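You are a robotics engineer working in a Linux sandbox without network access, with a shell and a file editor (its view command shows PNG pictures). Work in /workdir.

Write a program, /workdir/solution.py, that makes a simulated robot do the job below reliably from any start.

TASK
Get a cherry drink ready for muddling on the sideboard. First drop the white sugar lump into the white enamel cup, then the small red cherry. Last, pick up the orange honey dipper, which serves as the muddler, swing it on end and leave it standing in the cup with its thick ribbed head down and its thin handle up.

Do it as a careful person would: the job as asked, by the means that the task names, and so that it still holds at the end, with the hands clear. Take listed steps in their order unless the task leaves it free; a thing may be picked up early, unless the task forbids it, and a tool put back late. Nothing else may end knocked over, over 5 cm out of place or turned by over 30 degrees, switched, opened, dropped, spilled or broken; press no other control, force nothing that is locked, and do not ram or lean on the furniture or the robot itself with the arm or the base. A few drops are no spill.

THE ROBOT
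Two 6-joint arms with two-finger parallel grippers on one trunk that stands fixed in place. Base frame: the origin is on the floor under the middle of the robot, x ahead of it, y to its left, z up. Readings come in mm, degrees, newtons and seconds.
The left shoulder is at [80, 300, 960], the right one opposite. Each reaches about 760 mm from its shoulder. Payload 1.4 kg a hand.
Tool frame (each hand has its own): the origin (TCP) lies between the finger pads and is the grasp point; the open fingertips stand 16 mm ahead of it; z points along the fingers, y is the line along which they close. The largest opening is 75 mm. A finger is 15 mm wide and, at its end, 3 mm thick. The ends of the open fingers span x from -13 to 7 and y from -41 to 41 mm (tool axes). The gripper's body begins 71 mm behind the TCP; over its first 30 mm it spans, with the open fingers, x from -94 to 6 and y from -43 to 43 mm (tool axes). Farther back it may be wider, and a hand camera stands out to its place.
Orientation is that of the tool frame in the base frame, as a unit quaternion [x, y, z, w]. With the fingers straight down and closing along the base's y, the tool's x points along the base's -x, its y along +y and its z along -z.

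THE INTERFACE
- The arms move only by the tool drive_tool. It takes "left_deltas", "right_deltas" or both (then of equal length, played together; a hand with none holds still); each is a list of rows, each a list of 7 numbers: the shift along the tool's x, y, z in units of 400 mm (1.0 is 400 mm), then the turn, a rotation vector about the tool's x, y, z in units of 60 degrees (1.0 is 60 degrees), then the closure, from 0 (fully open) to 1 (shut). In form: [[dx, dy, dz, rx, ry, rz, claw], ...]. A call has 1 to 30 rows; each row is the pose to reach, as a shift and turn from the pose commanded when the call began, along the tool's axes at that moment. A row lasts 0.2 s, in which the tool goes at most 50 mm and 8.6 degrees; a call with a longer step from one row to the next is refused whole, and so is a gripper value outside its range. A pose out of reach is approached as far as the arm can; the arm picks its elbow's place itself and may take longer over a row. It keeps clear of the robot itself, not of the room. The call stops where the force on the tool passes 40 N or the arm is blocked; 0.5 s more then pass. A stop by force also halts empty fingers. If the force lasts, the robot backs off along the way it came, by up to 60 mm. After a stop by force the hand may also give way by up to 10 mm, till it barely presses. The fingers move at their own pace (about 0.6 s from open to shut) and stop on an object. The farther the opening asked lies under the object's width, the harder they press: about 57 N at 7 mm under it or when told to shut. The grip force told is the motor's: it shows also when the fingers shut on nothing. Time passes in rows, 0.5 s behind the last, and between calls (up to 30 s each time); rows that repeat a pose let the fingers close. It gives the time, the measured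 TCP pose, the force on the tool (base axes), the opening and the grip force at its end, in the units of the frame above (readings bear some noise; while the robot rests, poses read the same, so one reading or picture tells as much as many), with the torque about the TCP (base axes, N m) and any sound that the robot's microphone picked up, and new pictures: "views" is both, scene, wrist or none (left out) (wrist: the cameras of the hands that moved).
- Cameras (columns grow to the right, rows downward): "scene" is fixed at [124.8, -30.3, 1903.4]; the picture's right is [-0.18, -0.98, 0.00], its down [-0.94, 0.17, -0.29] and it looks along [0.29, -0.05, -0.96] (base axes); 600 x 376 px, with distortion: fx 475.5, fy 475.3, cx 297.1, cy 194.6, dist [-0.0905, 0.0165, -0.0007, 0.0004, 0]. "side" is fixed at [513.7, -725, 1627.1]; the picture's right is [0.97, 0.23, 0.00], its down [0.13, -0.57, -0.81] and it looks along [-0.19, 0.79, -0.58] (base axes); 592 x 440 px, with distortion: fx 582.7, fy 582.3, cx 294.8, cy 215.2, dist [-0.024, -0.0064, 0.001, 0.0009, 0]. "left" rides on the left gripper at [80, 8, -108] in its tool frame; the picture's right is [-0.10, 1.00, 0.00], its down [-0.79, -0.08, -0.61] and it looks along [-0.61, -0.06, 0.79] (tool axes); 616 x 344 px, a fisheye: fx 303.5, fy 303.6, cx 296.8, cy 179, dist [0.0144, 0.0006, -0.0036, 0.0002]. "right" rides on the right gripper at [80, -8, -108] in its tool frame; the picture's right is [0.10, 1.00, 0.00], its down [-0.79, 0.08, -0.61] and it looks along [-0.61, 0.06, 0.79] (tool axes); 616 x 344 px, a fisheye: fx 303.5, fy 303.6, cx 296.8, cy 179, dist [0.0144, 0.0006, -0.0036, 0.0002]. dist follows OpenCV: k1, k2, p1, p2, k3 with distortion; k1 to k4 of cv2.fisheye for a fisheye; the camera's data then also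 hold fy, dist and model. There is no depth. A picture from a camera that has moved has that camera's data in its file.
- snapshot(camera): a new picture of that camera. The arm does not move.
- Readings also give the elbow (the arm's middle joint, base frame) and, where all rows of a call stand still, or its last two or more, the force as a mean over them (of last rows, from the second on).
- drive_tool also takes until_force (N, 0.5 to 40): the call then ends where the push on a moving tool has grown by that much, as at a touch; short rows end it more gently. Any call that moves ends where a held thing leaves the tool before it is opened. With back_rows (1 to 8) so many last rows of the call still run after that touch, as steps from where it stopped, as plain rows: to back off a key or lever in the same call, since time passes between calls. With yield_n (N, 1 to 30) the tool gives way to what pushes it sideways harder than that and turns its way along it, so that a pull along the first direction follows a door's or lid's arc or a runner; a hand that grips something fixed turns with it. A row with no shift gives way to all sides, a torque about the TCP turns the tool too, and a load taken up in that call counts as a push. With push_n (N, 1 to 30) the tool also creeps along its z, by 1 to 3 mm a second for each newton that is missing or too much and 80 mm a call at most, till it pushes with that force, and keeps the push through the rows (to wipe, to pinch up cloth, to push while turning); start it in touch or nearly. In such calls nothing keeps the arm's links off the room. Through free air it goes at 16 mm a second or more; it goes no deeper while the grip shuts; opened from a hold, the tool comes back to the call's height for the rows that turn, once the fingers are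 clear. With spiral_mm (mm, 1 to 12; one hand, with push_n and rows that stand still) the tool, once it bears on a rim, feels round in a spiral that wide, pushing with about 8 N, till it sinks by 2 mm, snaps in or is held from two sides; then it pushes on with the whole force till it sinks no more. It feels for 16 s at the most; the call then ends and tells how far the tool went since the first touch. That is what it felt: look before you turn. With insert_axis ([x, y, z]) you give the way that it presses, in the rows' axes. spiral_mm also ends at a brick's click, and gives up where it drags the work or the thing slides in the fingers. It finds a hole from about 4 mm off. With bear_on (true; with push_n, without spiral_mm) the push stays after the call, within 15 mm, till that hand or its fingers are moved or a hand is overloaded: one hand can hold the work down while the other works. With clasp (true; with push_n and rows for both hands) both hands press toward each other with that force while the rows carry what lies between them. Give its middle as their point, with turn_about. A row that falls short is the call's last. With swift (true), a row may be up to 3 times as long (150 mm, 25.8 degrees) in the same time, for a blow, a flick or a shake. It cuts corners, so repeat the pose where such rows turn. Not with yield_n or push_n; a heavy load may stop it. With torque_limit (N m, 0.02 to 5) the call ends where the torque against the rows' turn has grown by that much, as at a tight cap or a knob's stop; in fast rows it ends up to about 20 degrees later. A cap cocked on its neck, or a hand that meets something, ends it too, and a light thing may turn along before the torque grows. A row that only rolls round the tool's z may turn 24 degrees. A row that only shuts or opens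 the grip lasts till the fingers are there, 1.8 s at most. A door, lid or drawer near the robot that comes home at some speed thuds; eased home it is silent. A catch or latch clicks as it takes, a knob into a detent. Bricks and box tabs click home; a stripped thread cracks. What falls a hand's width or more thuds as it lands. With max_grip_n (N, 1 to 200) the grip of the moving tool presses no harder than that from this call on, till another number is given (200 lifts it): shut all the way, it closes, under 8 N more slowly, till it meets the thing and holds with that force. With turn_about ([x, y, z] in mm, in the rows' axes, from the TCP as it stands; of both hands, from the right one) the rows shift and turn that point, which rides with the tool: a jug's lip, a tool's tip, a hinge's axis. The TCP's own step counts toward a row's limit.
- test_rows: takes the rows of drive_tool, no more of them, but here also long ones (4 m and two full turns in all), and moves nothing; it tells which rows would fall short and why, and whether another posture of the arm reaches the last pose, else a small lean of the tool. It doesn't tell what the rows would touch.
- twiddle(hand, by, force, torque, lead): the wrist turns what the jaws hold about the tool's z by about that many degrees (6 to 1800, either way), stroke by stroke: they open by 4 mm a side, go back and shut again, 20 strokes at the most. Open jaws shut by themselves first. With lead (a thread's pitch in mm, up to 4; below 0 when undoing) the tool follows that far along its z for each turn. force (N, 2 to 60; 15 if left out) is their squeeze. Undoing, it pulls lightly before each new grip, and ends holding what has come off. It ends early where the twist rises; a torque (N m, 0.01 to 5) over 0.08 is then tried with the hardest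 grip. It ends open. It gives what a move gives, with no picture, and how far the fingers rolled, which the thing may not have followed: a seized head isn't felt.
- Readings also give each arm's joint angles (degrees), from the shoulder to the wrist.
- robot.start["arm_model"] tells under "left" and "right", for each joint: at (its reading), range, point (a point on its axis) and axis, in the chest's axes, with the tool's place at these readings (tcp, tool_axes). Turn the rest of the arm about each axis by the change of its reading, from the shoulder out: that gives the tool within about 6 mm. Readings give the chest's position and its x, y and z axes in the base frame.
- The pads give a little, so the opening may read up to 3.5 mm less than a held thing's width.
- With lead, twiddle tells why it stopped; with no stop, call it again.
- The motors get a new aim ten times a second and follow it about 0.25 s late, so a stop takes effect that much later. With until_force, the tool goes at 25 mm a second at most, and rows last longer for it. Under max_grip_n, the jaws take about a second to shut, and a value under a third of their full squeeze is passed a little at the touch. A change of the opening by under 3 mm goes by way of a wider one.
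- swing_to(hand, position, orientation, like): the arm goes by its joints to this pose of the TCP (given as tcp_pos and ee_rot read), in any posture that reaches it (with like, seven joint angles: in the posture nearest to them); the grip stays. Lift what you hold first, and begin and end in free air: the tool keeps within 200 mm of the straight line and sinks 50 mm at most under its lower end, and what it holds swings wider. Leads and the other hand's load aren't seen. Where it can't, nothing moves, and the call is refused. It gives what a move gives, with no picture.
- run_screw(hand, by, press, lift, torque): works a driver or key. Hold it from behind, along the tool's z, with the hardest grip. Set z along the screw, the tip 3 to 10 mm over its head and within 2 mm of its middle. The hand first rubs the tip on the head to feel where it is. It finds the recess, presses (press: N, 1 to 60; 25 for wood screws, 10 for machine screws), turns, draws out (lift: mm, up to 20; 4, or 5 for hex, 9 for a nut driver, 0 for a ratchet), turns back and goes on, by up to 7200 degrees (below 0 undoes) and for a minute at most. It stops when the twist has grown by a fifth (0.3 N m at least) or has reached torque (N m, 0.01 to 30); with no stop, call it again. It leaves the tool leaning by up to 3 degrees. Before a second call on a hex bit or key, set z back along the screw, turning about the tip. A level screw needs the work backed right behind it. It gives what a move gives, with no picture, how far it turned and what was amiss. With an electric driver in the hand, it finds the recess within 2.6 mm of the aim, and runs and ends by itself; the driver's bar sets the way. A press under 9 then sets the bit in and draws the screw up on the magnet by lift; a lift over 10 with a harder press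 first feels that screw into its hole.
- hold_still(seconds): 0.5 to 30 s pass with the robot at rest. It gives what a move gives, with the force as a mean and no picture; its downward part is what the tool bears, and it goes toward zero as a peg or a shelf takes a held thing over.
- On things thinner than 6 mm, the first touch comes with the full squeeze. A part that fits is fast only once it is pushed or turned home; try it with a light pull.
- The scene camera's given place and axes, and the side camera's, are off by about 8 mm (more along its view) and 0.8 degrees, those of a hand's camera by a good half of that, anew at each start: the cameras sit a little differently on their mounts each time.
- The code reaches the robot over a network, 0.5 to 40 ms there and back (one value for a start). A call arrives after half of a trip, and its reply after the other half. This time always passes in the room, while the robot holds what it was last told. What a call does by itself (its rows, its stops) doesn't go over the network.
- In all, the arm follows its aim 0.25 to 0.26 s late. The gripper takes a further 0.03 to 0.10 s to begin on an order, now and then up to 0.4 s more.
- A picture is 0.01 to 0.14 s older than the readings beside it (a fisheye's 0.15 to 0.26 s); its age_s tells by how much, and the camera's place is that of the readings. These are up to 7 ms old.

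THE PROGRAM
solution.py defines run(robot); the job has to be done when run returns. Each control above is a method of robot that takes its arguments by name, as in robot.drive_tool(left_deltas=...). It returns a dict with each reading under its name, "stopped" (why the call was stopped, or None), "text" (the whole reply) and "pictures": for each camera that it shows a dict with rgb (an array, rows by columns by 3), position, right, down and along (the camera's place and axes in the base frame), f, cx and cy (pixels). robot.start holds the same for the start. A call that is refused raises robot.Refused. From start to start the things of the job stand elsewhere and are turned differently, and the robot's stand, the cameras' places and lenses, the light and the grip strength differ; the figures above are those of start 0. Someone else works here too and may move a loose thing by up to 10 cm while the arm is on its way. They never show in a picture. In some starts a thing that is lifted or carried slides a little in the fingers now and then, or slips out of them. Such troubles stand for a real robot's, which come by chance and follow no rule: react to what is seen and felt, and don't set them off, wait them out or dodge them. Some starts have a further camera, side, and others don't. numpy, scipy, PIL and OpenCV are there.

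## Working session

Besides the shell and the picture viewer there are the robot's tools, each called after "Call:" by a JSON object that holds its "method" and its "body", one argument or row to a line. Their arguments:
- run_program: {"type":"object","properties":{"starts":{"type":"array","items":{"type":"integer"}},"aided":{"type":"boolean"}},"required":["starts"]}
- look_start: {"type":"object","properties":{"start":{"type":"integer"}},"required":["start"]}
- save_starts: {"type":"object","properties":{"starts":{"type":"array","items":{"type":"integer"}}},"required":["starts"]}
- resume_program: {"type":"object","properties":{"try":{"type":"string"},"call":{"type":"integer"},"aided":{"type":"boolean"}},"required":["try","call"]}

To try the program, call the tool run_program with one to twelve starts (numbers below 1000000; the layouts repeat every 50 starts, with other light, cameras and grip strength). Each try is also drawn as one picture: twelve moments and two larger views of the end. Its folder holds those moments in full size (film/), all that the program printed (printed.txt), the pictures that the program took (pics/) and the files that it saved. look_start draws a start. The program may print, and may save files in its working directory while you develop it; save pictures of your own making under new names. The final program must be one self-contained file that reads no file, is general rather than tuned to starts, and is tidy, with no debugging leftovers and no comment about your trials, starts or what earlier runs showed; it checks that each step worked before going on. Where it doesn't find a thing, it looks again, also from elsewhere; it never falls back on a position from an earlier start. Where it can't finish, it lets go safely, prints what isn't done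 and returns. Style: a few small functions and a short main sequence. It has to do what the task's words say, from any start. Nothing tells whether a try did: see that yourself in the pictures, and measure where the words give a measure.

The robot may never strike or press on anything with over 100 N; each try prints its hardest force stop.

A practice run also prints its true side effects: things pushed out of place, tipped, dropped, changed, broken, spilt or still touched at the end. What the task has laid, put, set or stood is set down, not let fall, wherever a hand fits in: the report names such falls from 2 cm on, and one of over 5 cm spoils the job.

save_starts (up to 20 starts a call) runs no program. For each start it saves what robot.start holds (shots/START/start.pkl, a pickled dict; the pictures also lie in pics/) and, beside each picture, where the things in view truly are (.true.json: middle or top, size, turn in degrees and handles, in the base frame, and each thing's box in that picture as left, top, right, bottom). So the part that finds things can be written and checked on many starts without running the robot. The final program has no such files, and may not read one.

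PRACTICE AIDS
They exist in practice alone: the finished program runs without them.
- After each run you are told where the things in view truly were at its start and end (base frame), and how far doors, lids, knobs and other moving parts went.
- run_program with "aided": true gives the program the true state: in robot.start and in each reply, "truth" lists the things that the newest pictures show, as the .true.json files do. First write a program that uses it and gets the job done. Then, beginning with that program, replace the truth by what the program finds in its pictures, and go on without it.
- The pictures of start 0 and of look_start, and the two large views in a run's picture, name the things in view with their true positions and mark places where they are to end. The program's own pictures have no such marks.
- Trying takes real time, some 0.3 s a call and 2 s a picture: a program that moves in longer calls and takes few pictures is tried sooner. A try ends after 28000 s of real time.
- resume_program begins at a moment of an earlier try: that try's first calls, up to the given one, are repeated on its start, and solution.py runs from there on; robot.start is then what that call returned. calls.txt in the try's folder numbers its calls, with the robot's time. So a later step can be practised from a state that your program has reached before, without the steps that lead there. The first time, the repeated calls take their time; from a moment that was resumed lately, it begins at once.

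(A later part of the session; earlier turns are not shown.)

Call:
{"method": "run_program", "body": {
  "starts": [0,1,2,5,6,7,8,9],
  "aided": true
}}

```text
start 0: the program ran to its end; ended at 262 s after 252 calls; force stops 0; side effects: none; picture: runs/013_start0/film.png
truly, at the start (base frame, mm): sugar lump middle [425.0, 262.0, 896.0], turned -97.0 degrees; enamel cup middle [541.0, 17.0, 925.0], turned -95.0 degrees; cherry middle [549.0, 134.0, 900.0], turned -142.0 degrees; honey dipper middle [387.0, -75.0, 906.0], turned -177.0 degrees; boiled potato middle [386.0, -290.0, 913.0], turned 72.0 degrees; ricer saucer middle [463.0, -440.0, 910.0], turned -90.0 degrees; potato ricer middle [479.0, -440.0, 983.0], turned -90.0 degrees; left sideboard drawer middle [438.0, 270.0, 774.0], slid to 0.0 (shut 0.0, open 256.0); boiled potato middle [446.0, -290.0, 913.0], turned 99.0 degrees; boiled potato dish middle [446.0, -290.0, 902.0], turned -90.0 degrees; boiled potato middle [506.0, -290.0, 913.0], turned 81.0 degrees; potato ricer lever middle [571.0, -440.0, 1211.0], turned to 98.0 degrees (shut 0.0, open 98.0); right sideboard drawer middle [438.0, -270.0, 774.0], slid to 0.0 (shut 0.0, open 256.0)
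truly, at the end (base frame, mm): sugar lump middle [534.0, 27.0, 900.0], turned -123.0 degrees; enamel cup middle [540.0, 22.0, 925.0], turned -96.0 degrees; cherry middle [545.0, 3.0, 905.0], turned -125.0 degrees; honey dipper middle [534.0, 30.0, 956.0], turned 73.0 degrees; boiled potato middle [386.0, -290.0, 913.0], turned 72.0 degrees; boiled potato middle [446.0, -290.0, 913.0], turned 99.0 degrees; boiled potato dish middle [446.0, -290.0, 902.0], turned -90.0 degrees; boiled potato middle [506.0, -290.0, 913.0], turned 81.0 degrees; ricer saucer middle [463.0, -440.0, 910.0], turned -90.0 degrees; potato ricer middle [479.0, -440.0, 983.0], turned -90.0 degrees; right sideboard drawer middle [438.0, -270.0, 774.0], slid to 0.0 (shut 0.0, open 256.0); left sideboard drawer middle [438.0, 270.0, 774.0], slid to 0.0 (shut 0.0, open 256.0); potato ricer lever middle [571.0, -440.0, 1211.0], turned to 98.0 degrees (shut 0.0, open 98.0)
truly, parts that move: left sideboard drawer slides from 0 (shut) to 256 (open) mm: 0 at the start, 0 to 0 on the way, 0 at the end; potato ricer lever turns from 0 (shut) to 98 (open) degrees: 98 at the start, 98 to 98 on the way, 98 at the end; right sideboard drawer slides from 0 (shut) to 256 (open) mm: 0 at the start, 0 to 0 on the way, 0 at the end; bay leaf drawer slides from 0 (shut) to 98 (open) mm: 0 at the start, 0 to 0 on the way, 0 at the end; nutmeg drawer slides from 0 (shut) to 98 (open) mm: 0 at the start, 0 to 0 on the way, 0 at the end; cinnamon drawer slides from 0 (shut) to 98 (open) mm: 0 at the start, 0 to 0 on the way, 0 at the end; dried chilli drawer slides from 0 (shut) to 98 (open) mm: 0 at the start, 0 to 0 on the way, 0 at the end; vanilla drawer slides from 0 (shut) to 98 (open) mm: 0 at the start, 0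 to 0 on the way, 0 at the end
Trying again: the honey dipper is not where it was.

start 1: the program ran to its end; ended at 353 s after 340 calls; force stops 0; side effects: none; picture: runs/013_start1/film.png
truly, at the start (base frame, mm): sugar lump middle [463.0, 300.0, 896.0], turned 131.0 degrees; enamel cup middle [586.0, 120.0, 925.0], turned -150.0 degrees; cherry middle [702.0, 146.0, 900.0], turned 70.0 degrees; honey dipper middle [706.0, -173.0, 906.0], turned 8.0 degrees; boiled potato middle [486.0, -290.0, 913.0], turned 72.0 degrees; boiled potato dish middle [546.0, -290.0, 902.0], turned -90.0 degrees; boiled potato middle [546.0, -290.0, 913.0], turned 99.0 degrees; left sideboard drawer middle [538.0, 270.0, 774.0], slid to 0.0 (shut 0.0, open 256.0); right sideboard drawer middle [538.0, -270.0, 774.0], slid to 0.0 (shut 0.0, open 256.0); ricer saucer middle [563.0, -440.0, 910.0], turned -90.0 degrees; boiled potato middle [606.0, -290.0, 913.0], turned 81.0 degrees; potato ricer middle [579.0, -440.0, 983.0], turned -90.0 degrees
truly, at the end (base frame, mm): sugar lump middle [554.0, 183.0, 900.0], turned 105.0 degrees; enamel cup middle [545.0, 187.0, 925.0], turned -150.0 degrees; cherry middle [532.0, 199.0, 905.0], turned -135.0 degrees; honey dipper middle [558.0, 181.0, 959.0], turned -16.0 degrees; boiled potato middle [486.0, -290.0, 913.0], turned 72.0 degrees; boiled potato middle [546.0, -290.0, 913.0], turned 99.0 degrees; boiled potato dish middle [546.0, -290.0, 902.0], turned -90.0 degrees; left sideboard drawer middle [538.0, 270.0, 774.0], slid to 0.0 (shut 0.0, open 256.0); boiled potato middle [606.0, -290.0, 913.0], turned 81.0 degrees; ricer saucer middle [563.0, -440.0, 910.0], turned -90.0 degrees; right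 sideboard drawer middle [538.0, -270.0, 774.0], slid to 0.0 (shut 0.0, open 256.0); potato ricer middle [579.0, -440.0, 983.0], turned -90.0 degrees
truly, parts that move: left sideboard drawer slides from 0 (shut) to 256 (open) mm: 0 at the start, 0 to 0 on the way, 0 at the end; right sideboard drawer slides from 0 (shut) to 256 (open) mm: 0 at the start, 0 to 0 on the way, 0 at the end; potato ricer lever turns from 0 (shut) to 98 (open) degrees: 98 at the start, 98 to 98 on the way, 98 at the end; bay leaf drawer slides from 0 (shut) to 98 (open) mm: 0 at the start, 0 to 0 on the way, 0 at the end; vanilla drawer slides from 0 (shut) to 98 (open) mm: 0 at the start, 0 to 0 on the way, 0 at the end; nutmeg drawer slides from 0 (shut) to 98 (open) mm: 0 at the start, 0 to 0 on the way, 0 at the end; star anise drawer slides from 0 (shut) to 98 (open) mm: 0 at the start, 0 to 0 on the way, 0 at the end; cinnamon drawer slides from 0 (shut) to 98 (open) mm: 0 at the start, 0 to 0 on the way, 0 at the end
Trying again: the honey dipper is not where it was.
Trying again: the honey dipper is not where it was.
Trying again: the honey dipper is not where it was.
Trying again: the honey dipper is not where it was.
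Trying again: the honey dipper is not where it was.
Trying again: the honey dipper is not where it was.

start 2: the program ran to its end; ended at 235 s after 232 calls; force stops 0; side effects: none; picture: runs/013_start2/film.png
truly, at the start (base frame, mm): sugar lump middle [404.0, 228.0, 896.0], turned 77.0 degrees; enamel cup middle [501.0, -23.0, 925.0], turned -45.0 degrees; cherry middle [474.0, 79.0, 900.0], turned -84.0 degrees; honey dipper middle [484.0, -134.0, 906.0], turned 179.0 degrees; boiled potato middle [386.0, -390.0, 913.0], turned 72.0 degrees; boiled potato middle [446.0, -390.0, 913.0], turned 99.0 degrees; boiled potato dish middle [446.0, -390.0, 902.0], turned -90.0 degrees; ricer saucer middle [463.0, -540.0, 910.0], turned -90.0 degrees; potato ricer middle [479.0, -540.0, 983.0], turned -90.0 degrees; boiled potato middle [506.0, -390.0, 913.0], turned 81.0 degrees; left sideboard drawer middle [438.0, 170.0, 774.0], slid to 0.0 (shut 0.0, open 256.0); right sideboard drawer middle [438.0, -370.0, 774.0], slid to 0.0 (shut 0.0, open 256.0); potato ricer lever middle [571.0, -540.0, 1211.0], turned to 98.0 degrees (shut 0.0, open 98.0)
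truly, at the end (base frame, mm): sugar lump middle [501.0, -12.0, 900.0], turned 64.0 degrees; enamel cup middle [507.0, -21.0, 925.0], turned -41.0 degrees; cherry middle [500.0, -38.0, 904.0], turned -42.0 degrees; honey dipper middle [510.0, -12.0, 956.0], turned -14.0 degrees; boiled potato middle [386.0, -390.0, 913.0], turned 72.0 degrees; boiled potato middle [446.0, -390.0, 913.0], turned 99.0 degrees; boiled potato dish middle [446.0, -390.0, 902.0], turned -90.0 degrees; boiled potato middle [506.0, -390.0, 913.0], turned 81.0 degrees; left sideboard drawer middle [438.0, 170.0, 774.0], slid to 0.0 (shut 0.0, open 256.0); right sideboard drawer middle [438.0, -370.0, 774.0], slid to 0.0 (shut 0.0, open 256.0); ricer saucer middle [463.0, -540.0, 910.0], turned -90.0 degrees; potato ricer middle [479.0, -540.0, 983.0], turned -90.0 degrees; potato ricer lever middle [571.0, -540.0, 1211.0], turned to 98.0 degrees (shut 0.0, open 98.0)
truly, parts that move: left sideboard drawer slides from 0 (shut) to 256 (open) mm: 0 at the start, 0 to 0 on the way, 0 at the end; right sideboard drawer slides from 0 (shut) to 256 (open) mm: 0 at the start, 0 to 0 on the way, 0 at the end; potato ricer lever turns from 0 (shut) to 98 (open) degrees: 98 at the start, 98 to 98 on the way, 98 at the end; bay leaf drawer slides from 0 (shut) to 98 (open) mm: 0 at the start, 0 to 0 on the way, 0 at the end; nutmeg drawer slides from 0 (shut) to 98 (open) mm: 0 at the start, 0 to 0 on the way, 0 at the end; star anise drawer slides from 0 (shut) to 98 (open) mm: 0 at the start, 0 to 0 on the way, 0 at the end; cinnamon drawer slides from 0 (shut) to 98 (open) mm: 0 at the start, 0 to 0 on the way, 0 at the end; vanilla drawer slides from 0 (shut) to 98 (open) mm: 0 at the start,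 0 to 0 on the way, 0 at the end
Trying again: the honey dipper is not where it was.

start 5: the program ran to its end; ended at 320 s after 294 calls; force stops 0; side effects: none; picture: runs/013_start5/film.png
truly, at the start (base frame, mm): sugar lump middle [455.0, 146.0, 896.0], turned -40.0 degrees; enamel cup middle [636.0, 47.0, 925.0], turned -37.0 degrees; cherry middle [488.0, 237.0, 900.0], turned -175.0 degrees; honey dipper middle [501.0, 23.0, 906.0], turned 130.0 degrees; boiled potato middle [486.0, -340.0, 913.0], turned 72.0 degrees; boiled potato dish middle [546.0, -340.0, 902.0], turned -90.0 degrees; boiled potato middle [546.0, -340.0, 913.0], turned 99.0 degrees; right sideboard drawer middle [538.0, -320.0, 774.0], slid to 0.0 (shut 0.0, open 256.0); left sideboard drawer middle [538.0, 220.0, 774.0], slid to 0.0 (shut 0.0, open 256.0); boiled potato middle [606.0, -340.0, 913.0], turned 81.0 degrees; ricer saucer middle [563.0, -490.0, 910.0], turned -90.0 degrees; potato ricer middle [579.0, -490.0, 983.0], turned -90.0 degrees
truly, at the end (base frame, mm): sugar lump middle [650.0, 34.0, 903.0], turned 69.0 degrees; enamel cup middle [644.0, 42.0, 925.0], turned -27.0 degrees; cherry middle [626.0, 44.0, 904.0], turned -169.0 degrees; honey dipper middle [658.0, 48.0, 961.0], turned 62.0 degrees; boiled potato middle [486.0, -340.0, 913.0], turned 72.0 degrees; boiled potato middle [546.0, -340.0, 913.0], turned 99.0 degrees; boiled potato dish middle [546.0, -340.0, 902.0], turned -90.0 degrees; left sideboard drawer middle [538.0, 220.0, 774.0], slid to 0.0 (shut 0.0, open 256.0); boiled potato middle [606.0, -340.0, 913.0], turned 81.0 degrees; right sideboard drawer middle [538.0, -320.0, 774.0], slid to 0.0 (shut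 0.0, open 256.0); ricer saucer middle [563.0, -490.0, 910.0], turned -90.0 degrees; potato ricer middle [579.0, -490.0, 983.0], turned -90.0 degrees
truly, parts that move: right sideboard drawer slides from 0 (shut) to 256 (open) mm: 0 at the start, 0 to 0 on the way, 0 at the end; left sideboard drawer slides from 0 (shut) to 256 (open) mm: 0 at the start, 0 to 0 on the way, 0 at the end; bay leaf drawer slides from 0 (shut) to 98 (open) mm: 0 at the start, 0 to 0 on the way, 0 at the end; potato ricer lever turns from 0 (shut) to 98 (open) degrees: 98 at the start, 98 to 98 on the way, 98 at the end; vanilla drawer slides from 0 (shut) to 98 (open) mm: 0 at the start, 0 to 0 on the way, 0 at the end; star anise drawer slides from 0 (shut) to 98 (open) mm: 0 at the start, 0 to 0 on the way, 0 at the end; nutmeg drawer slides from 0 (shut) to 98 (open) mm: 0 at the start, 0 to 0 on the way, 0 at the end; cinnamon drawer slides from 0 (shut) to 98 (open) mm: 0 at the start, 0 to 0 on the way, 0 at the end
Trying again: the fingers missed the honey dipper.
Trying again: the honey dipper is not where it was.
Trying again: the right hand is held up.

start 6: the program ran to its end; ended at 459 s after 414 calls; force stops 0; side effects: none; picture: runs/013_start6/film.png
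truly, at the start (base frame, mm): sugar lump middle [554.0, 25.0, 896.0], turned -75.0 degrees; enamel cup middle [670.0, -57.0, 925.0], turned -107.0 degrees; cherry middle [534.0, 171.0, 900.0], turned -169.0 degrees; honey dipper middle [476.0, -205.0, 906.0], turned 114.0 degrees; boiled potato middle [536.0, -440.0, 913.0], turned 72.0 degrees; boiled potato dish middle [596.0, -440.0, 902.0], turned -90.0 degrees; boiled potato middle [596.0, -440.0, 913.0], turned 99.0 degrees; right sideboard drawer middle [588.0, -420.0, 774.0], slid to 0.0 (shut 0.0, open 256.0); left sideboard drawer middle [588.0, 120.0, 774.0], slid to 0.0 (shut 0.0, open 256.0); boiled potato middle [656.0, -440.0, 913.0], turned 81.0 degrees; ricer saucer middle [613.0, -590.0, 910.0], turned -90.0 degrees; potato ricer middle [629.0, -590.0, 983.0], turned -90.0 degrees
truly, at the end (base frame, mm): sugar lump middle [696.0, -60.0, 908.0], turned -87.0 degrees; enamel cup middle [676.0, -60.0, 925.0], turned -107.0 degrees; cherry middle [675.0, -77.0, 904.0], turned 90.0 degrees; honey dipper middle [661.0, -63.0, 964.0], turned 176.0 degrees; boiled potato middle [536.0, -440.0, 913.0], turned 72.0 degrees; boiled potato middle [596.0, -440.0, 913.0], turned 99.0 degrees; boiled potato dish middle [596.0, -440.0, 902.0], turned -90.0 degrees; left sideboard drawer middle [588.0, 120.0, 774.0], slid to 0.0 (shut 0.0, open 256.0); boiled potato middle [656.0, -440.0, 913.0], turned 81.0 degrees
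truly, parts that move: right sideboard drawer slides from 0 (shut) to 256 (open) mm: 0 at the start, 0 to 0 on the way, 0 at the end; left sideboard drawer slides from 0 (shut) to 256 (open) mm: 0 at the start, 0 to 0 on the way, 0 at the end; nutmeg drawer slides from 0 (shut) to 98 (open) mm: 0 at the start, 0 to 0 on the way, 0 at the end; bay leaf drawer slides from 0 (shut) to 98 (open) mm: 0 at the start, 0 to 0 on the way, 0 at the end; cinnamon drawer slides from 0 (shut) to 98 (open) mm: 0 at the start, 0 to 0 on the way, 0 at the end; star anise drawer slides from 0 (shut) to 98 (open) mm: 0 at the start, 0 to 0 on the way, 0 at the end; stock cube drawer slides from 0 (shut) to 98 (open) mm: 0 at the start, 0 to 0 on the way, 0 at the end; liquorice root drawer slides from 0 (shut) to 98 (open) mm: 0 at the start, 0 to 0 on the way, 0 at the end
Trying again: the right hand is held up.

start 7: the program ran to its end; ended at 255 s after 241 calls; force stops 0; side effects: none; picture: runs/013_start7/film.png
truly, at the start (base frame, mm): sugar lump middle [524.0, 241.0, 896.0], turned -24.0 degrees; enamel cup middle [589.0, 78.0, 925.0], turned 169.0 degrees; cherry middle [612.0, 240.0, 900.0], turned -57.0 degrees; honey dipper middle [508.0, 90.0, 906.0], turned 92.0 degrees; boiled potato middle [436.0, -290.0, 913.0], turned 72.0 degrees; boiled potato dish middle [496.0, -290.0, 902.0], turned -90.0 degrees; boiled potato middle [496.0, -290.0, 913.0], turned 99.0 degrees; left sideboard drawer middle [488.0, 270.0, 774.0], slid to 0.0 (shut 0.0, open 256.0); right sideboard drawer middle [488.0, -270.0, 774.0], slid to 0.0 (shut 0.0, open 256.0); ricer saucer middle [513.0, -440.0, 910.0], turned -90.0 degrees; boiled potato middle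 [556.0, -290.0, 913.0], turned 81.0 degrees; potato ricer middle [529.0, -440.0, 983.0], turned -90.0 degrees
truly, at the end (base frame, mm): sugar lump middle [579.0, 76.0, 903.0], turned -162.0 degrees; enamel cup middle [591.0, 73.0, 925.0], turned 175.0 degrees; cherry middle [598.0, 89.0, 904.0], turned 121.0 degrees; honey dipper middle [599.0, 60.0, 960.0], turned -9.0 degrees; boiled potato middle [436.0, -290.0, 913.0], turned 72.0 degrees; boiled potato middle [496.0, -290.0, 913.0], turned 99.0 degrees; boiled potato dish middle [496.0, -290.0, 902.0], turned -90.0 degrees; boiled potato middle [556.0, -290.0, 913.0], turned 81.0 degrees; left sideboard drawer middle [488.0, 270.0, 774.0], slid to 0.0 (shut 0.0, open 256.0); ricer saucer middle [513.0, -440.0, 910.0], turned -90.0 degrees; right sideboard drawer middle [488.0, -270.0, 774.0], slid to 0.0 (shut 0.0, open 256.0); potato ricer middle [529.0, -440.0, 983.0], turned -90.0 degrees; potato ricer lever middle [621.0, -440.0, 1211.0], turned to 98.0 degrees (shut 0.0, open 98.0)
truly, parts that move: left sideboard drawer slides from 0 (shut) to 256 (open) mm: 0 at the start, 0 to 0 on the way, 0 at the end; right sideboard drawer slides from 0 (shut) to 256 (open) mm: 0 at the start, 0 to 0 on the way, 0 at the end; potato ricer lever turns from 0 (shut) to 98 (open) degrees: 98 at the start, 98 to 98 on the way, 98 at the end; bay leaf drawer slides from 0 (shut) to 98 (open) mm: 0 at the start, 0 to 0 on the way, 0 at the end; nutmeg drawer slides from 0 (shut) to 98 (open) mm: 0 at the start, 0 to 0 on the way, 0 at the end; vanilla drawer slides from 0 (shut) to 98 (open) mm: 0 at the start, 0 to 0 on the way, 0 at the end; star anise drawer slides from 0 (shut) to 98 (open) mm: 0 at the start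, 0 to 0 on the way, 0 at the end; cinnamon drawer slides from 0 (shut) to 98 (open) mm: 0 at the start, 0 to 0 on the way, 0 at the end
Trying again: the sugar lump is not where it was.
Trying again: the honey dipper is not where it was.
Trying again: the left hand is held up.

start 8: the program ran to its end; ended at 230 s after 227 calls; force stops 0; side effects: none; picture: runs/013_start8/film.png
truly, at the start (base frame, mm): sugar lump middle [338.0, 91.0, 896.0], turned -97.0 degrees; enamel cup middle [582.0, 18.0, 925.0], turned -18.0 degrees; cherry middle [613.0, 184.0, 900.0], turned 111.0 degrees; honey dipper middle [558.0, -137.0, 906.0], turned 26.0 degrees; boiled potato middle [386.0, -290.0, 913.0], turned 72.0 degrees; ricer saucer middle [463.0, -440.0, 910.0], turned -90.0 degrees; potato ricer middle [479.0, -440.0, 983.0], turned -90.0 degrees; left sideboard drawer middle [438.0, 270.0, 774.0], slid to 0.0 (shut 0.0, open 256.0); boiled potato middle [446.0, -290.0, 913.0], turned 99.0 degrees; boiled potato dish middle [446.0, -290.0, 902.0], turned -90.0 degrees; boiled potato middle [506.0, -290.0, 913.0], turned 81.0 degrees; potato ricer lever middle [571.0, -440.0, 1211.0], turned to 98.0 degrees (shut 0.0, open 98.0); right sideboard drawer middle [438.0, -270.0, 774.0], slid to 0.0 (shut 0.0, open 256.0)
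truly, at the end (base frame, mm): sugar lump middle [585.0, 26.0, 900.0], turned -101.0 degrees; enamel cup middle [582.0, 18.0, 925.0], turned -18.0 degrees; cherry middle [567.0, 7.0, 903.0], turned 91.0 degrees; honey dipper middle [587.0, 24.0, 956.0], turned -79.0 degrees; boiled potato middle [386.0, -290.0, 913.0], turned 72.0 degrees; boiled potato middle [446.0, -290.0, 913.0], turned 99.0 degrees; boiled potato dish middle [446.0, -290.0, 902.0], turned -90.0 degrees; boiled potato middle [506.0, -290.0, 913.0], turned 81.0 degrees; ricer saucer middle [463.0, -440.0, 910.0], turned -90.0 degrees; potato ricer middle [479.0, -440.0, 983.0], turned -90.0 degrees; right sideboard drawer middle [438.0, -270.0, 774.0], slid to 0.0 (shut 0.0, open 256.0); left sideboard drawer middle [438.0, 270.0, 774.0], slid to 0.0 (shut 0.0, open 256.0); potato ricer lever middle [571.0, -440.0, 1211.0], turned to 98.0 degrees (shut 0.0, open 98.0)
truly, parts that move: left sideboard drawer slides from 0 (shut) to 256 (open) mm: 0 at the start, 0 to 0 on the way, 0 at the end; potato ricer lever turns from 0 (shut) to 98 (open) degrees: 98 at the start, 98 to 98 on the way, 98 at the end; right sideboard drawer slides from 0 (shut) to 256 (open) mm: 0 at the start, 0 to 0 on the way, 0 at the end; bay leaf drawer slides from 0 (shut) to 98 (open) mm: 0 at the start, 0 to 0 on the way, 0 at the end; nutmeg drawer slides from 0 (shut) to 98 (open) mm: 0 at the start, 0 to 0 on the way, 0 at the end; cinnamon drawer slides from 0 (shut) to 98 (open) mm: 0 at the start, 0 to 0 on the way, 0 at the end; dried chilli drawer slides from 0 (shut) to 98 (open) mm: 0 at the start, 0 to 0 on the way, 0 at the end; vanilla drawer slides from 0 (shut) to 98 (open) mm: 0 at the start, 0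 to 0 on the way, 0 at the end

start 9: the program ran to its end; ended at 347 s after 339 calls; force stops 0; side effects: none; picture: runs/013_start9/film.png
truly, at the start (base frame, mm): sugar lump middle [449.0, 235.0, 896.0], turned -150.0 degrees; enamel cup middle [581.0, -116.0, 925.0], turned 113.0 degrees; cherry middle [573.0, 86.0, 900.0], turned 37.0 degrees; honey dipper middle [719.0, -88.0, 906.0], turned -25.0 degrees; boiled potato middle [486.0, -340.0, 913.0], turned 72.0 degrees; boiled potato dish middle [546.0, -340.0, 902.0], turned -90.0 degrees; boiled potato middle [546.0, -340.0, 913.0], turned 99.0 degrees; right sideboard drawer middle [538.0, -320.0, 774.0], slid to 0.0 (shut 0.0, open 256.0); left sideboard drawer middle [538.0, 220.0, 774.0], slid to 0.0 (shut 0.0, open 256.0); boiled potato middle [606.0, -340.0, 913.0], turned 81.0 degrees; ricer saucer middle [563.0, -490.0, 910.0], turned -90.0 degrees; potato ricer middle [579.0, -490.0, 983.0], turned -90.0 degrees
truly, at the end (base frame, mm): sugar lump middle [586.0, -122.0, 900.0], turned 99.0 degrees; enamel cup middle [595.0, -125.0, 925.0], turned 114.0 degrees; cherry middle [613.0, -120.0, 904.0], turned 15.0 degrees; honey dipper middle [585.0, -121.0, 956.0], turned 135.0 degrees; boiled potato middle [486.0, -340.0, 913.0], turned 72.0 degrees; boiled potato middle [546.0, -340.0, 913.0], turned 99.0 degrees; boiled potato dish middle [546.0, -340.0, 902.0], turned -90.0 degrees; boiled potato middle [606.0, -340.0, 913.0], turned 81.0 degrees; right sideboard drawer middle [538.0, -320.0, 774.0], slid to 0.0 (shut 0.0, open 256.0); ricer saucer middle [563.0, -490.0, 910.0], turned -90.0 degrees; potato ricer middle [579.0, -490.0, 983.0], turned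 -90.0 degrees; left sideboard drawer middle [538.0, 220.0, 774.0], slid to 0.0 (shut 0.0, open 256.0)
truly, parts that move: right sideboard drawer slides from 0 (shut) to 256 (open) mm: 0 at the start, 0 to 0 on the way, 0 at the end; left sideboard drawer slides from 0 (shut) to 256 (open) mm: 0 at the start, 0 to 0 on the way, 0 at the end; bay leaf drawer slides from 0 (shut) to 98 (open) mm: 0 at the start, 0 to 0 on the way, 0 at the end; potato ricer lever turns from 0 (shut) to 98 (open) degrees: 98 at the start, 98 to 98 on the way, 98 at the end; vanilla drawer slides from 0 (shut) to 98 (open) mm: 0 at the start, 0 to 0 on the way, 0 at the end; star anise drawer slides from 0 (shut) to 98 (open) mm: 0 at the start, 0 to 0 on the way, 0 at the end; nutmeg drawer slides from 0 (shut) to 98 (open) mm: 0 at the start, 0 to 0 on the way, 0 at the end; cinnamon drawer slides from 0 (shut) to 98 (open) mm: 0 at the start, 0 to 0 on the way, 0 at the end
Trying again: the honey dipper is not where it was.
Trying again: the honey dipper is not where it was.
Trying again: the honey dipper is not where it was.
Trying again: the honey dipper is not where it was.
Trying again: the honey dipper is not where it was.
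```

```bash
cd /workdir && cat dev/lg.py; python3 dev/lg.py 013_start1 'PLAN|SETBACK|MISSING|pick_up' 200 | tail -75
```

```text
import sys,glob,re
pat=re.compile(sys.argv[2] if len(sys.argv)>2 else 'PLAN|SETBACK|SHORT|HELD|T:[a-z]|NEW|MISSING|CPU|Error|STOP')
for f in sorted(glob.glob(f'/workdir/runs/{sys.argv[1]}*/log.txt')):
    print('==',f.split('/')[3]); last=None
    for l in open(f).read().split('\n'):
        if pat.search(l) and l!=last:
            print(re.sub(r'<(pick_up|stand_in|drop_in|bring_in)|look<','',l)[:int(sys.argv[3]) if len(sys.argv)>3 else 230]); last=l
#161 t167 travel r n4 at (637 -189 996) err (-0.6 0.9 -8.6 -0.7 0.4 -0.2) lead (-1 -0 16) el45 low 85.9 F (-0 0 -2) w 60.0 0.0  
#162 view44 scene pick_up T:
#164 view45 right pick_up T: | Shon e2.0 s0.93 side(-0.7 0.7) | Scup e0.7 s0.96 | Rhon e7.2 s0.69
SETBACK the honey dipper is not where it was
PLAN honey dipper right relay 0 cost 9.7 tilt 52 bank 5 (16 55 39 36 18 21)
#166 t173 travel r n5 at (642 -160 1022) err (-0.5 -1.8 20.9 0.9 -1.6 0.2) lead (0 1 -7) el41 low 114.6 F (4 0 2) w 60.0 0.0  
#167 t174 reach<travel r n2 at (643 -159 1002) err (0.5 -0.9 0.8 0.4 -0.4 -0.0) lead (-0 2 -8) el43 low 94.7 F (-3 -1 1) w 60.0 0.2  
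#168 view46 scene pick_up T:
#170 view47 right pick_up T: side(-0.7 0.7) | Scup e0.5 s0.96 | Rhon e19.5 s0.48 NEW(665 -167)
SETBACK the honey dipper is not where it was
PLAN honey dipper right relay 0 cost 8.4 tilt 44 bank 0 (13 51 42 43 4 4)
#172 t179 travel r n5 at (621 -169 992) err (-0.0 3.2 -7.9 -0.6 0.9 -0.6) lead (-0 -2 0) el39 low 85.9 F (2 2 -0) w 60.0 0.0  
#173 view48 scene pick_up T:
#175 view49 right pick_up T: side(-0.7 0.7) | Scup e0.5 s0.96 | Rhon e15.2 s0.52 NEW(697 -164)
SETBACK the honey dipper is not where it was
PLAN honey dipper right relay -14 cost 10.2 tilt 48 bank -10 (15 53 41 39 12 -3)
#177 t184 travel r n4 at (631 -158 1002) err (0.6 -1.2 -2.6 0.2 0.6 0.2) lead (-0 -0 3) el40 low 91.6 F (4 1 2) w 60.0 0.1  
#178 view50 scene pick_up T:
#180 view51 right pick_up T: side(-0.7 0.7) | Scup e0.3 s0.96 | Rhon e2.3 s0.65
#181 t187 reach r n3 at (648 -158 972) err (-2.2 2.8 11.2 -0.2 -0.9 0.1) lead (2 -3 -8) el43 low 61.3 F (4 1 3) w 60.0 0.0  
#182 t187 reach r n1 at (650 -162 963) err (0.8 -1.9 0.3 -0.0 -0.3 -0.1) lead (1 -1 -8) el44 low 52.7 F (8 3 2) w 60.0 0.1  
#184 view52 right pick_up T: | Rhon e3.1 s0.54
#185 t190 reach r n2 at (664 -164 933) err (0.1 0.6 0.1 0.3 -0.1 -0.0) lead (0 -2 -8) el43 low 22.4 F (-11 -2 -0) w 60.0 0.0  
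#187 view53 right pick_up T:
   MISSING {'honey dipper'}
SETBACK the honey dipper is not where it was
PLAN honey dipper right relay 0 cost 12.8 tilt 52 bank 5 (16 56 37 38 19 22)
#198 t206 travel r n15 at (640 -157 1012) err (-4.7 -0.9 9.8 0.2 -0.0 0.5) lead (4 3 -3) el42 low 104.3 F (-13 -5 -5) w 59.8 0.0  
#199 view57 scene pick_up T:
#201 view58 right pick_up T: side(-0.7 0.7) | Scup e0.7 s0.96 | Rhon e13.1 s0.43
#202 t208 reach r n4 at (665 -155 960) err (1.5 4.1 2.0 0.2 -0.6 -0.2) lead (2 -1 -5) el43 low 52.1 F (-1 0 1) w 59.8 0.1  
#204 view59 right pick_up T: | Rhon e11.9 s0.67
SETBACK the honey dipper is not where it was
PLAN honey dipper right relay -14 cost 9.6 tilt 48 bank 5 (16 54 38 42 17 23)
#207 t214 travel r n2 at (631 -158 1010) err (0.5 -2.4 7.7 0.1 -1.8 -0.0) lead (-1 0 -1) el42 low 101.9 F (-9 -2 -4) w 59.8 0.0  
#208 view60 scene pick_up T:
#210 view61 right pick_up T: side(-0.7 0.7) | Scup e0.7 s0.96 | Rhon e6.6 s0.49
#211 t216 reach r n3 at (649 -155 962) err (-2.0 1.5 3.5 0.0 0.2 0.1) lead (3 -0 -3) el40 low 53.6 F (-13 -4 -2) w 59.8 0.1  
#213 view62 right pick_up T: | Rhon e5.6 s0.41
#214 t218 reach r n2 at (664 -158 934) err (0.8 0.0 4.0 0.4 -0.5 -0.3) lead (1 -0 -7) el40 low 25.9 F (-8 -2 -0) w 59.8 0.0  
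#216 view63 right pick_up T: | Rhon e2.4 s0.47
#217 t220 reach r n1 at (668 -156 915) err (-1.1 -0.0 -3.3 -0.0 0.6 -0.2) lead (2 -0 -4) el39 low 6.8 F (-3 -1 0) w 59.8 0.1  
#219 view64 right pick_up T:
#220 t222 reach r n1 at (673 -155 912) err (0.2 0.9 2.1 -0.1 -0.4 0.2) lead (2 -1 -6) el39 low 4.3 F (-10 -3 0) w 59.8 0.1  
#221 t223 reach r n1 at (673 -156 909) err (0.7 0.6 -1.6 -0.1 0.0 0.1) lead (1 -2 -5) el39 low 1.0 F (-6 -1 -0) w 59.8 0.0  
#222 t225 set_opening r n1 at (674 -156 908) err (0.6 -0.6 -0.5 0.2 0.1 0.2) lead (1 -1 -4) el38 low 1.8 F (-8 -2 0) w 28.9 20.9 {'max_grip_n': 25} 
#223 t227 rise r n6 at (666 -159 988) err (-0.2 -0.6 -20.7 -0.6 2.1 0.1) lead (2 -0 16) el27 low 78.3 F (-5 -0 -4) w 28.9 21.4  
#224 t228 reach<rise r n2 at (667 -158 1015) err (0.8 -0.1 6.4 0.2 -0.4 -0.2) lead (0 -0 10) el24 low 105.4 F (11 4 3) w 28.9 21.3  
PLAN honey dipper left direct 61 cost 1.0 tilt -8 bank -15 (-22 28 75 61 6 -96)
#247 t256 travel l n18 at (436 82 1014) err (-0.6 -0.4 3.3 -0.3 -0.6 -0.5) lead (1 -1 -1) el64 low 102.9 F (2 0 1) w 29.6 0.1  
#248 view71 scene pick_up T:
#250 view72 left pick_up T: | Shon e1.4 s0.95 side(-0.7 0.7) | Scup e1.0 s0.82 | Lhon e4.8 s0.86
#251 t259 reach l n3 at (449 74 962) err (0.6 0.3 2.6 -0.3 -0.4 0.2) lead (-1 -1 -4) el71 low 51.8 F (4 -2 2) w 29.6 0.0  
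#253 view73 left pick_up T: | Lhon e0.2 s0.77
#254 t262 reach l n2 at (456 70 934) err (1.2 0.2 1.9 0.1 -0.1 0.1) lead (-2 -1 -5) el73 low 23.2 F (0 0 2) w 29.6 0.0  
#256 view74 left pick_up T: | Lhon e0.4 s0.76
#257 t264 reach l n1 at (458 69 920) err (0.6 0.4 0.5 -0.0 -0.2 -0.0) lead (-2 -1 -6) el75 low 9.9 F (0 0 1) w 28.4 0.0  
#259 view75 left pick_up T: | Lhon e0.6 s0.77
#260 t266 reach l n1 at (459 68 913) err (0.1 0.5 0.9 0.1 0.0 -0.0) lead (-2 -2 -6) el75 low 2.4 F (0 1 2) w 28.4 0.0  
#261 t268 set_opening l n1 at (459 67 911) err (-0.8 -0.9 -1.4 -0.1 0.1 -0.0) lead (-2 -1 -4) el76 low 3.4 F (-1 0 0) w 9.3 36.1 {'max_grip_n': 40} 
#262 t270 rise l n8 at (457 67 1054) err (-1.4 0.5 -2.6 0.5 0.4 -0.3) lead (1 -2 -2) el43 low 96.5 F (-3 2 -3) w 9.3 36.1  
PLAN honey dipper left direct 61 cost 0.8 tilt -12 bank -10 (-21 44 50 79 14 -80)
#292 t308 travel l n17 at (467 71 1011) err (0.8 3.3 1.0 -0.0 -0.7 -0.5) lead (-0 -3 -2) el39 low 100.5 F (-7 3 -3) w 28.4 0.2  
#293 view85 scene pick_up T:
#295 view86 left pick_up T: | Shon e1.0 s0.91 | Lhon e4.4 s0.85
#296 t311 reach l n3 at (469 58 961) err (-0.2 -0.8 2.2 -0.3 0.0 0.2) lead (-0 -2 -4) el43 low 51.7 F (-10 5 -3) w 28.4 0.0  
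#298 view87 left pick_up T: | Lhon e0.4 s0.80
#299 t313 reach l n2 at (473 54 935) err (1.3 0.1 3.9 -0.5 -0.3 0.2) lead (-2 -2 -7) el48 low 25.3 F (-3 1 1) w 28.4 0.0  
#301 view88 left pick_up T: | Lhon e0.3 s0.80
#302 t315 reach l n1 at (472 51 918) err (-0.7 -0.8 -1.3 0.1 0.2 -0.2) lead (-1 -1 -6) el50 low 8.2 F (6 -1 1) w 28.4 0.1  
#304 view89 left pick_up T: | Lhon e0.7 s0.83
#305 t317 reach l n1 at (473 49 912) err (-0.0 -1.0 1.6 -0.1 -0.2 -0.2) lead (-1 0 -7) el51 low 3.0 F (-0 1 2) w 28.4 0.1  
#306 t319 set_opening l n1 at (473 49 911) err (0.2 -0.7 -1.0 0.1 0.1 0.1) lead (-1 1 -6) el51 low 3.7 F (-4 2 -0) w 9.1 36.3 {'max_grip_n': 40} 
#307 t321 rise l n8 at (462 55 1041) err (1.7 1.0 -14.5 1.0 1.6 0.2) lead (-1 -1 8) el37 low 84.9 F (-1 1 -4) w 9.1 36.5  
   MISSING {'honey dipper'}
```

```bash
cd /workdir && cat dev/vw.py; python3 dev/vw.py 013_start1 45 47 49 52 53 59
```

```text
import sys,glob; sys.path.insert(0,'/workdir/dev')
from t_wr import *
def load(run): return pickle.load(open(glob.glob(f'/workdir/runs/{run}*')[0]+'/views.pkl' if '/' not in run else run+'/views.pkl','rb'))
def mkview(d):
    v=View(d['picture'],d['pose']); v.hidden=d['hidden'].copy(); return v
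def show(d,plain=False,W=150):
    v=mkview(d); items=[(n,P,(0,0,255)) for n,P in d['map'].items()]+[(n,v.pose@P,(0,255,0)) for n,P,s in d['seen']]
    if d['load']: items.append((d['load'][1],d['tool'][d['load'][0]]@d['load'][2],(255,255,0)))
    if plain: items=[]; v.hidden[:]=0
    k=1 if v.fisheye else 3
    im=draw(v,items,2 if v.fisheye else 3)
    if not v.fisheye and CUP in d['map']:
        c=v.pixels([d['map'][CUP][:3,3]+[0,0,25]])[0]; im=cv2.getRectSubPix(im,(int(W*1.79)*3,W*3),tuple(c*3))
    return im
if __name__=='__main__':
    V=load(sys.argv[1]); plain='p' in sys.argv[2:]; ks=[int(a) for a in sys.argv[2:] if a!='p']
    mont([show(V[k],plain) for k in ks],'/workdir/dev/a.jpg',cols=3 if len(ks)>4 else 2,size=(500,280) if len(ks)>4 else (700,391),labels=['%d %s %s'%(k,V[k]['cam'],V[k]['where']) for k in ks])
```

View /workdir/dev/a.jpg

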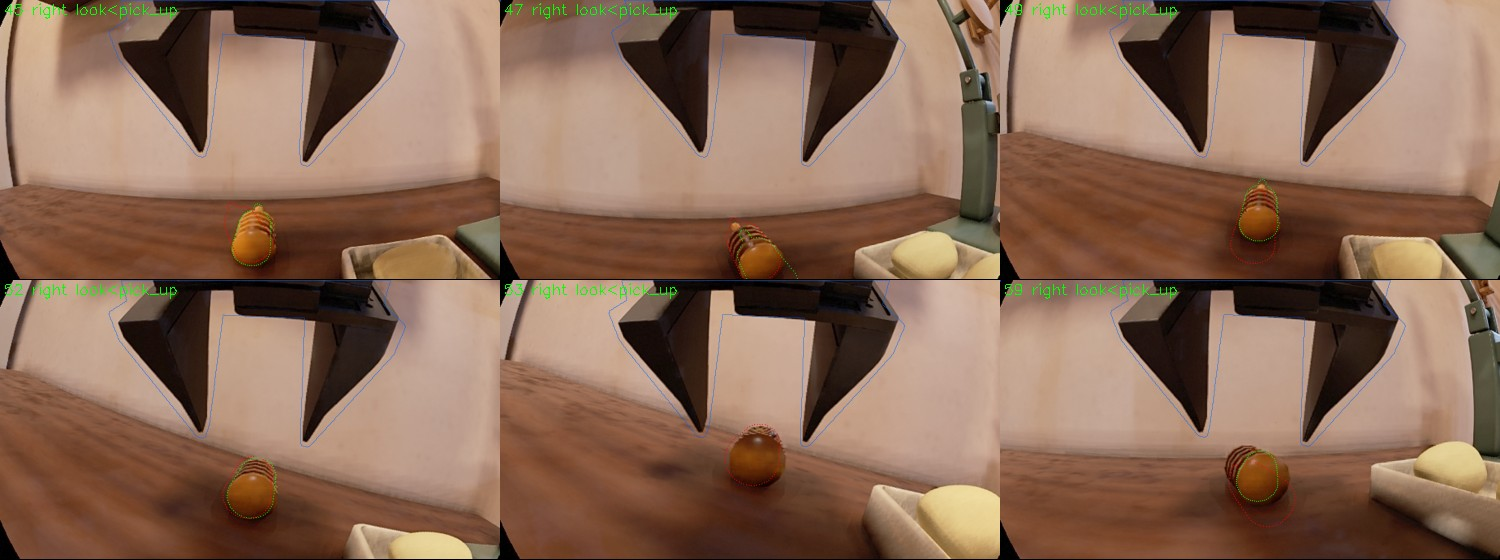

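```bash
cd /workdir && for s in 0 2 5 7 9; do echo "== $s"; grep -n -B3 'SETBACK' runs/013_start$s/log.txt | grep -v ' t[0-9]* ' | cut -c1-220; grep PLAN runs/013_start$s/log.txt | grep honey | uniq; done
```

```text
== 0
95-#133 view38 left look<pick_up T:hon(461 -50 906 0 890)
96-   MISSING {'honey dipper'}
97:SETBACK the honey dipper is not where it was
PLAN honey dipper left direct 61 cost 4.9 tilt -24 bank 30 (-60 18 101 25 -10 112)
PLAN honey dipper right relay 61 cost 8.0 tilt 24 bank 0 (35 27 74 58 12 29)
PLAN honey dipper right relay 61 cost 8.0 tilt 24 bank 0 (36 27 73 59 13 32)
PLAN honey dipper right direct 61 cost 0.0 tilt 72 bank 0 (30 11 110 -12 -19 -6)
== 2
99-#141 view40 right look<pick_up T: side(-0.6 -0.8) | Scup e0.3 s1.00 | Shon e0.2 s0.82 | Rhon e0.3 s0.79 | Rcup e0.6 s0.94
101-#144 view41 right look<pick_up T:hon(565 -141 906 0 890) | Rcup e2.2 s0.57 | Rhon e20.3 s0.85 NEW(582 -140)
102:SETBACK the honey dipper is not where it was
PLAN honey dipper right direct 61 cost 2.6 tilt 44 bank -5 (31 11 103 27 23 19)
PLAN honey dipper right direct 61 cost 2.6 tilt 44 bank -5 (32 11 103 29 25 22)
PLAN honey dipper right relay 0 cost 8.1 tilt 32 bank 0 (19 44 49 56 11 17)
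PLAN honey dipper right direct 61 cost 0.6 tilt -16 bank 0 (42 7 104 68 16 -95)
== 5
100-#140 view40 left look<pick_up T: | Lcup e1.2 s0.62
103:SETBACK the fingers missed the honey dipper
--
113-#153 view43 left look<pick_up T: | Lcup e0.4 s0.66 | Lhon e35.4 s0.78 NEW(538 -62)
114:SETBACK the honey dipper is not where it was
--
192-   SHORT ["right joints allow a turn about the tool's z of: [110.0, -120.0]"] (37 46 51 -1 26 4) (37 45 51 -3 26 3) [35.2, 45.7, 0.0, 65.8, -13.1, 114.8, 3.8]
193:SETBACK the right hand is held up
PLAN honey dipper left relay 61 cost 8.1 tilt 24 bank 0 (-29 35 62 60 8 18)
PLAN honey dipper left relay 0 cost 8.1 tilt 32 bank 0 (-30 42 53 55 11 18)
PLAN honey dipper right direct 61 cost 0.8 tilt -12 bank -15 (41 44 51 70 12 -91)
PLAN honey dipper right direct 61 cost 0.9 tilt -12 bank -15 (41 45 49 71 12 -90)
PLAN honey dipper right direct 61 cost 0.6 tilt -16 bank -5 (36 21 87 69 16 -85)
== 7
33-#50 view12 left look<pick_up T:
34:SETBACK the sugar lump is not where it was
--
121-#163 view44 left look<pick_up T:hon(441 53 906 0 890) | Lcup e0.9 s1.00
122-   MISSING {'honey dipper'}
123:SETBACK the honey dipper is not where it was
--
157-   SHORT ["left joints allow a turn about the tool's z of: [130.0, -100.0]"] (-29 23 73 20 -25 -16) (-30 21 72 18 -26 -17) [30.7, 21.9, 0.0, 87.4, 2.7, 114.7, 13.0]
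158:SETBACK the left hand is held up
PLAN honey dipper left direct 61 cost 1.2 tilt -16 bank 0 (-10 39 58 79 16 -104)
PLAN honey dipper left direct 61 cost 2.0 tilt -24 bank 0 (-15 25 84 64 23 -109)
== 9
107-#150 view40 right look<pick_up T:
109-#153 view41 right look<pick_up T:
110:SETBACK the honey dipper is not where it was
--
190-#255 view70 right look<pick_up T: | Rhon e1.7 s0.63 | Rcup e2.4 s0.54
192-#258 view71 right look<pick_up T: | Rhon e8.8 s0.58 | Rcup e3.1 s0.54
193:SETBACK the honey dipper is not where it was
--
199-#264 view72 scene look<pick_up T:
200-#266 view73 left look<pick_up T: | Shon e2.8 s1.00 side(0.9 0.4) | Scup e0.9 s1.00 | Lhon e1.9 s0.80 | Lcup e0.8 s0.97
201:SETBACK the honey dipper is not where it was
--
211-#278 view76 right look<pick_up T: | Rhon e2.0 s0.89 | Rcup e3.0 s0.56
213-#281 view77 right look<pick_up T: | Rhon e10.0 s0.65 NEW(419 -65) | Rcup e2.1 s0.40
214:SETBACK the honey dipper is not where it was
--
219-#285 view78 scene look<pick_up T:
220-#287 view79 right look<pick_up T: | Shon e37.9 s1.00 side(0.9 0.4) | Scup e0.8 s1.00
221:SETBACK the honey dipper is not where it was
PLAN honey dipper right relay 0 cost 18.5 tilt 52 bank 10 (20 60 30 38 7 18)
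PLAN honey dipper right relay -14 cost 21.1 tilt 52 bank -10 (24 59 31 38 14 -1)
PLAN honey dipper left relay 61 cost 8.1 tilt 24 bank 5 (-29 27 74 60 15 50)
PLAN honey dipper right direct 61 cost 0.0 tilt 72 bank 0 (45 6 114 -9 33 12)
PLAN honey dipper left direct 61 cost 2.5 tilt -8 bank -30 (-24 58 27 78 26 -48)
PLAN honey dipper right direct 61 cost 0.0 tilt 72 bank 0 (31 3 119 -14 -8 -3)
PLAN honey dipper right direct 61 cost 0.0 tilt 72 bank 0 (48 2 118 -4 45 19)
PLAN honey dipper right direct 61 cost 0.0 tilt 72 bank 0 (50 13 103 7 56 28)
```

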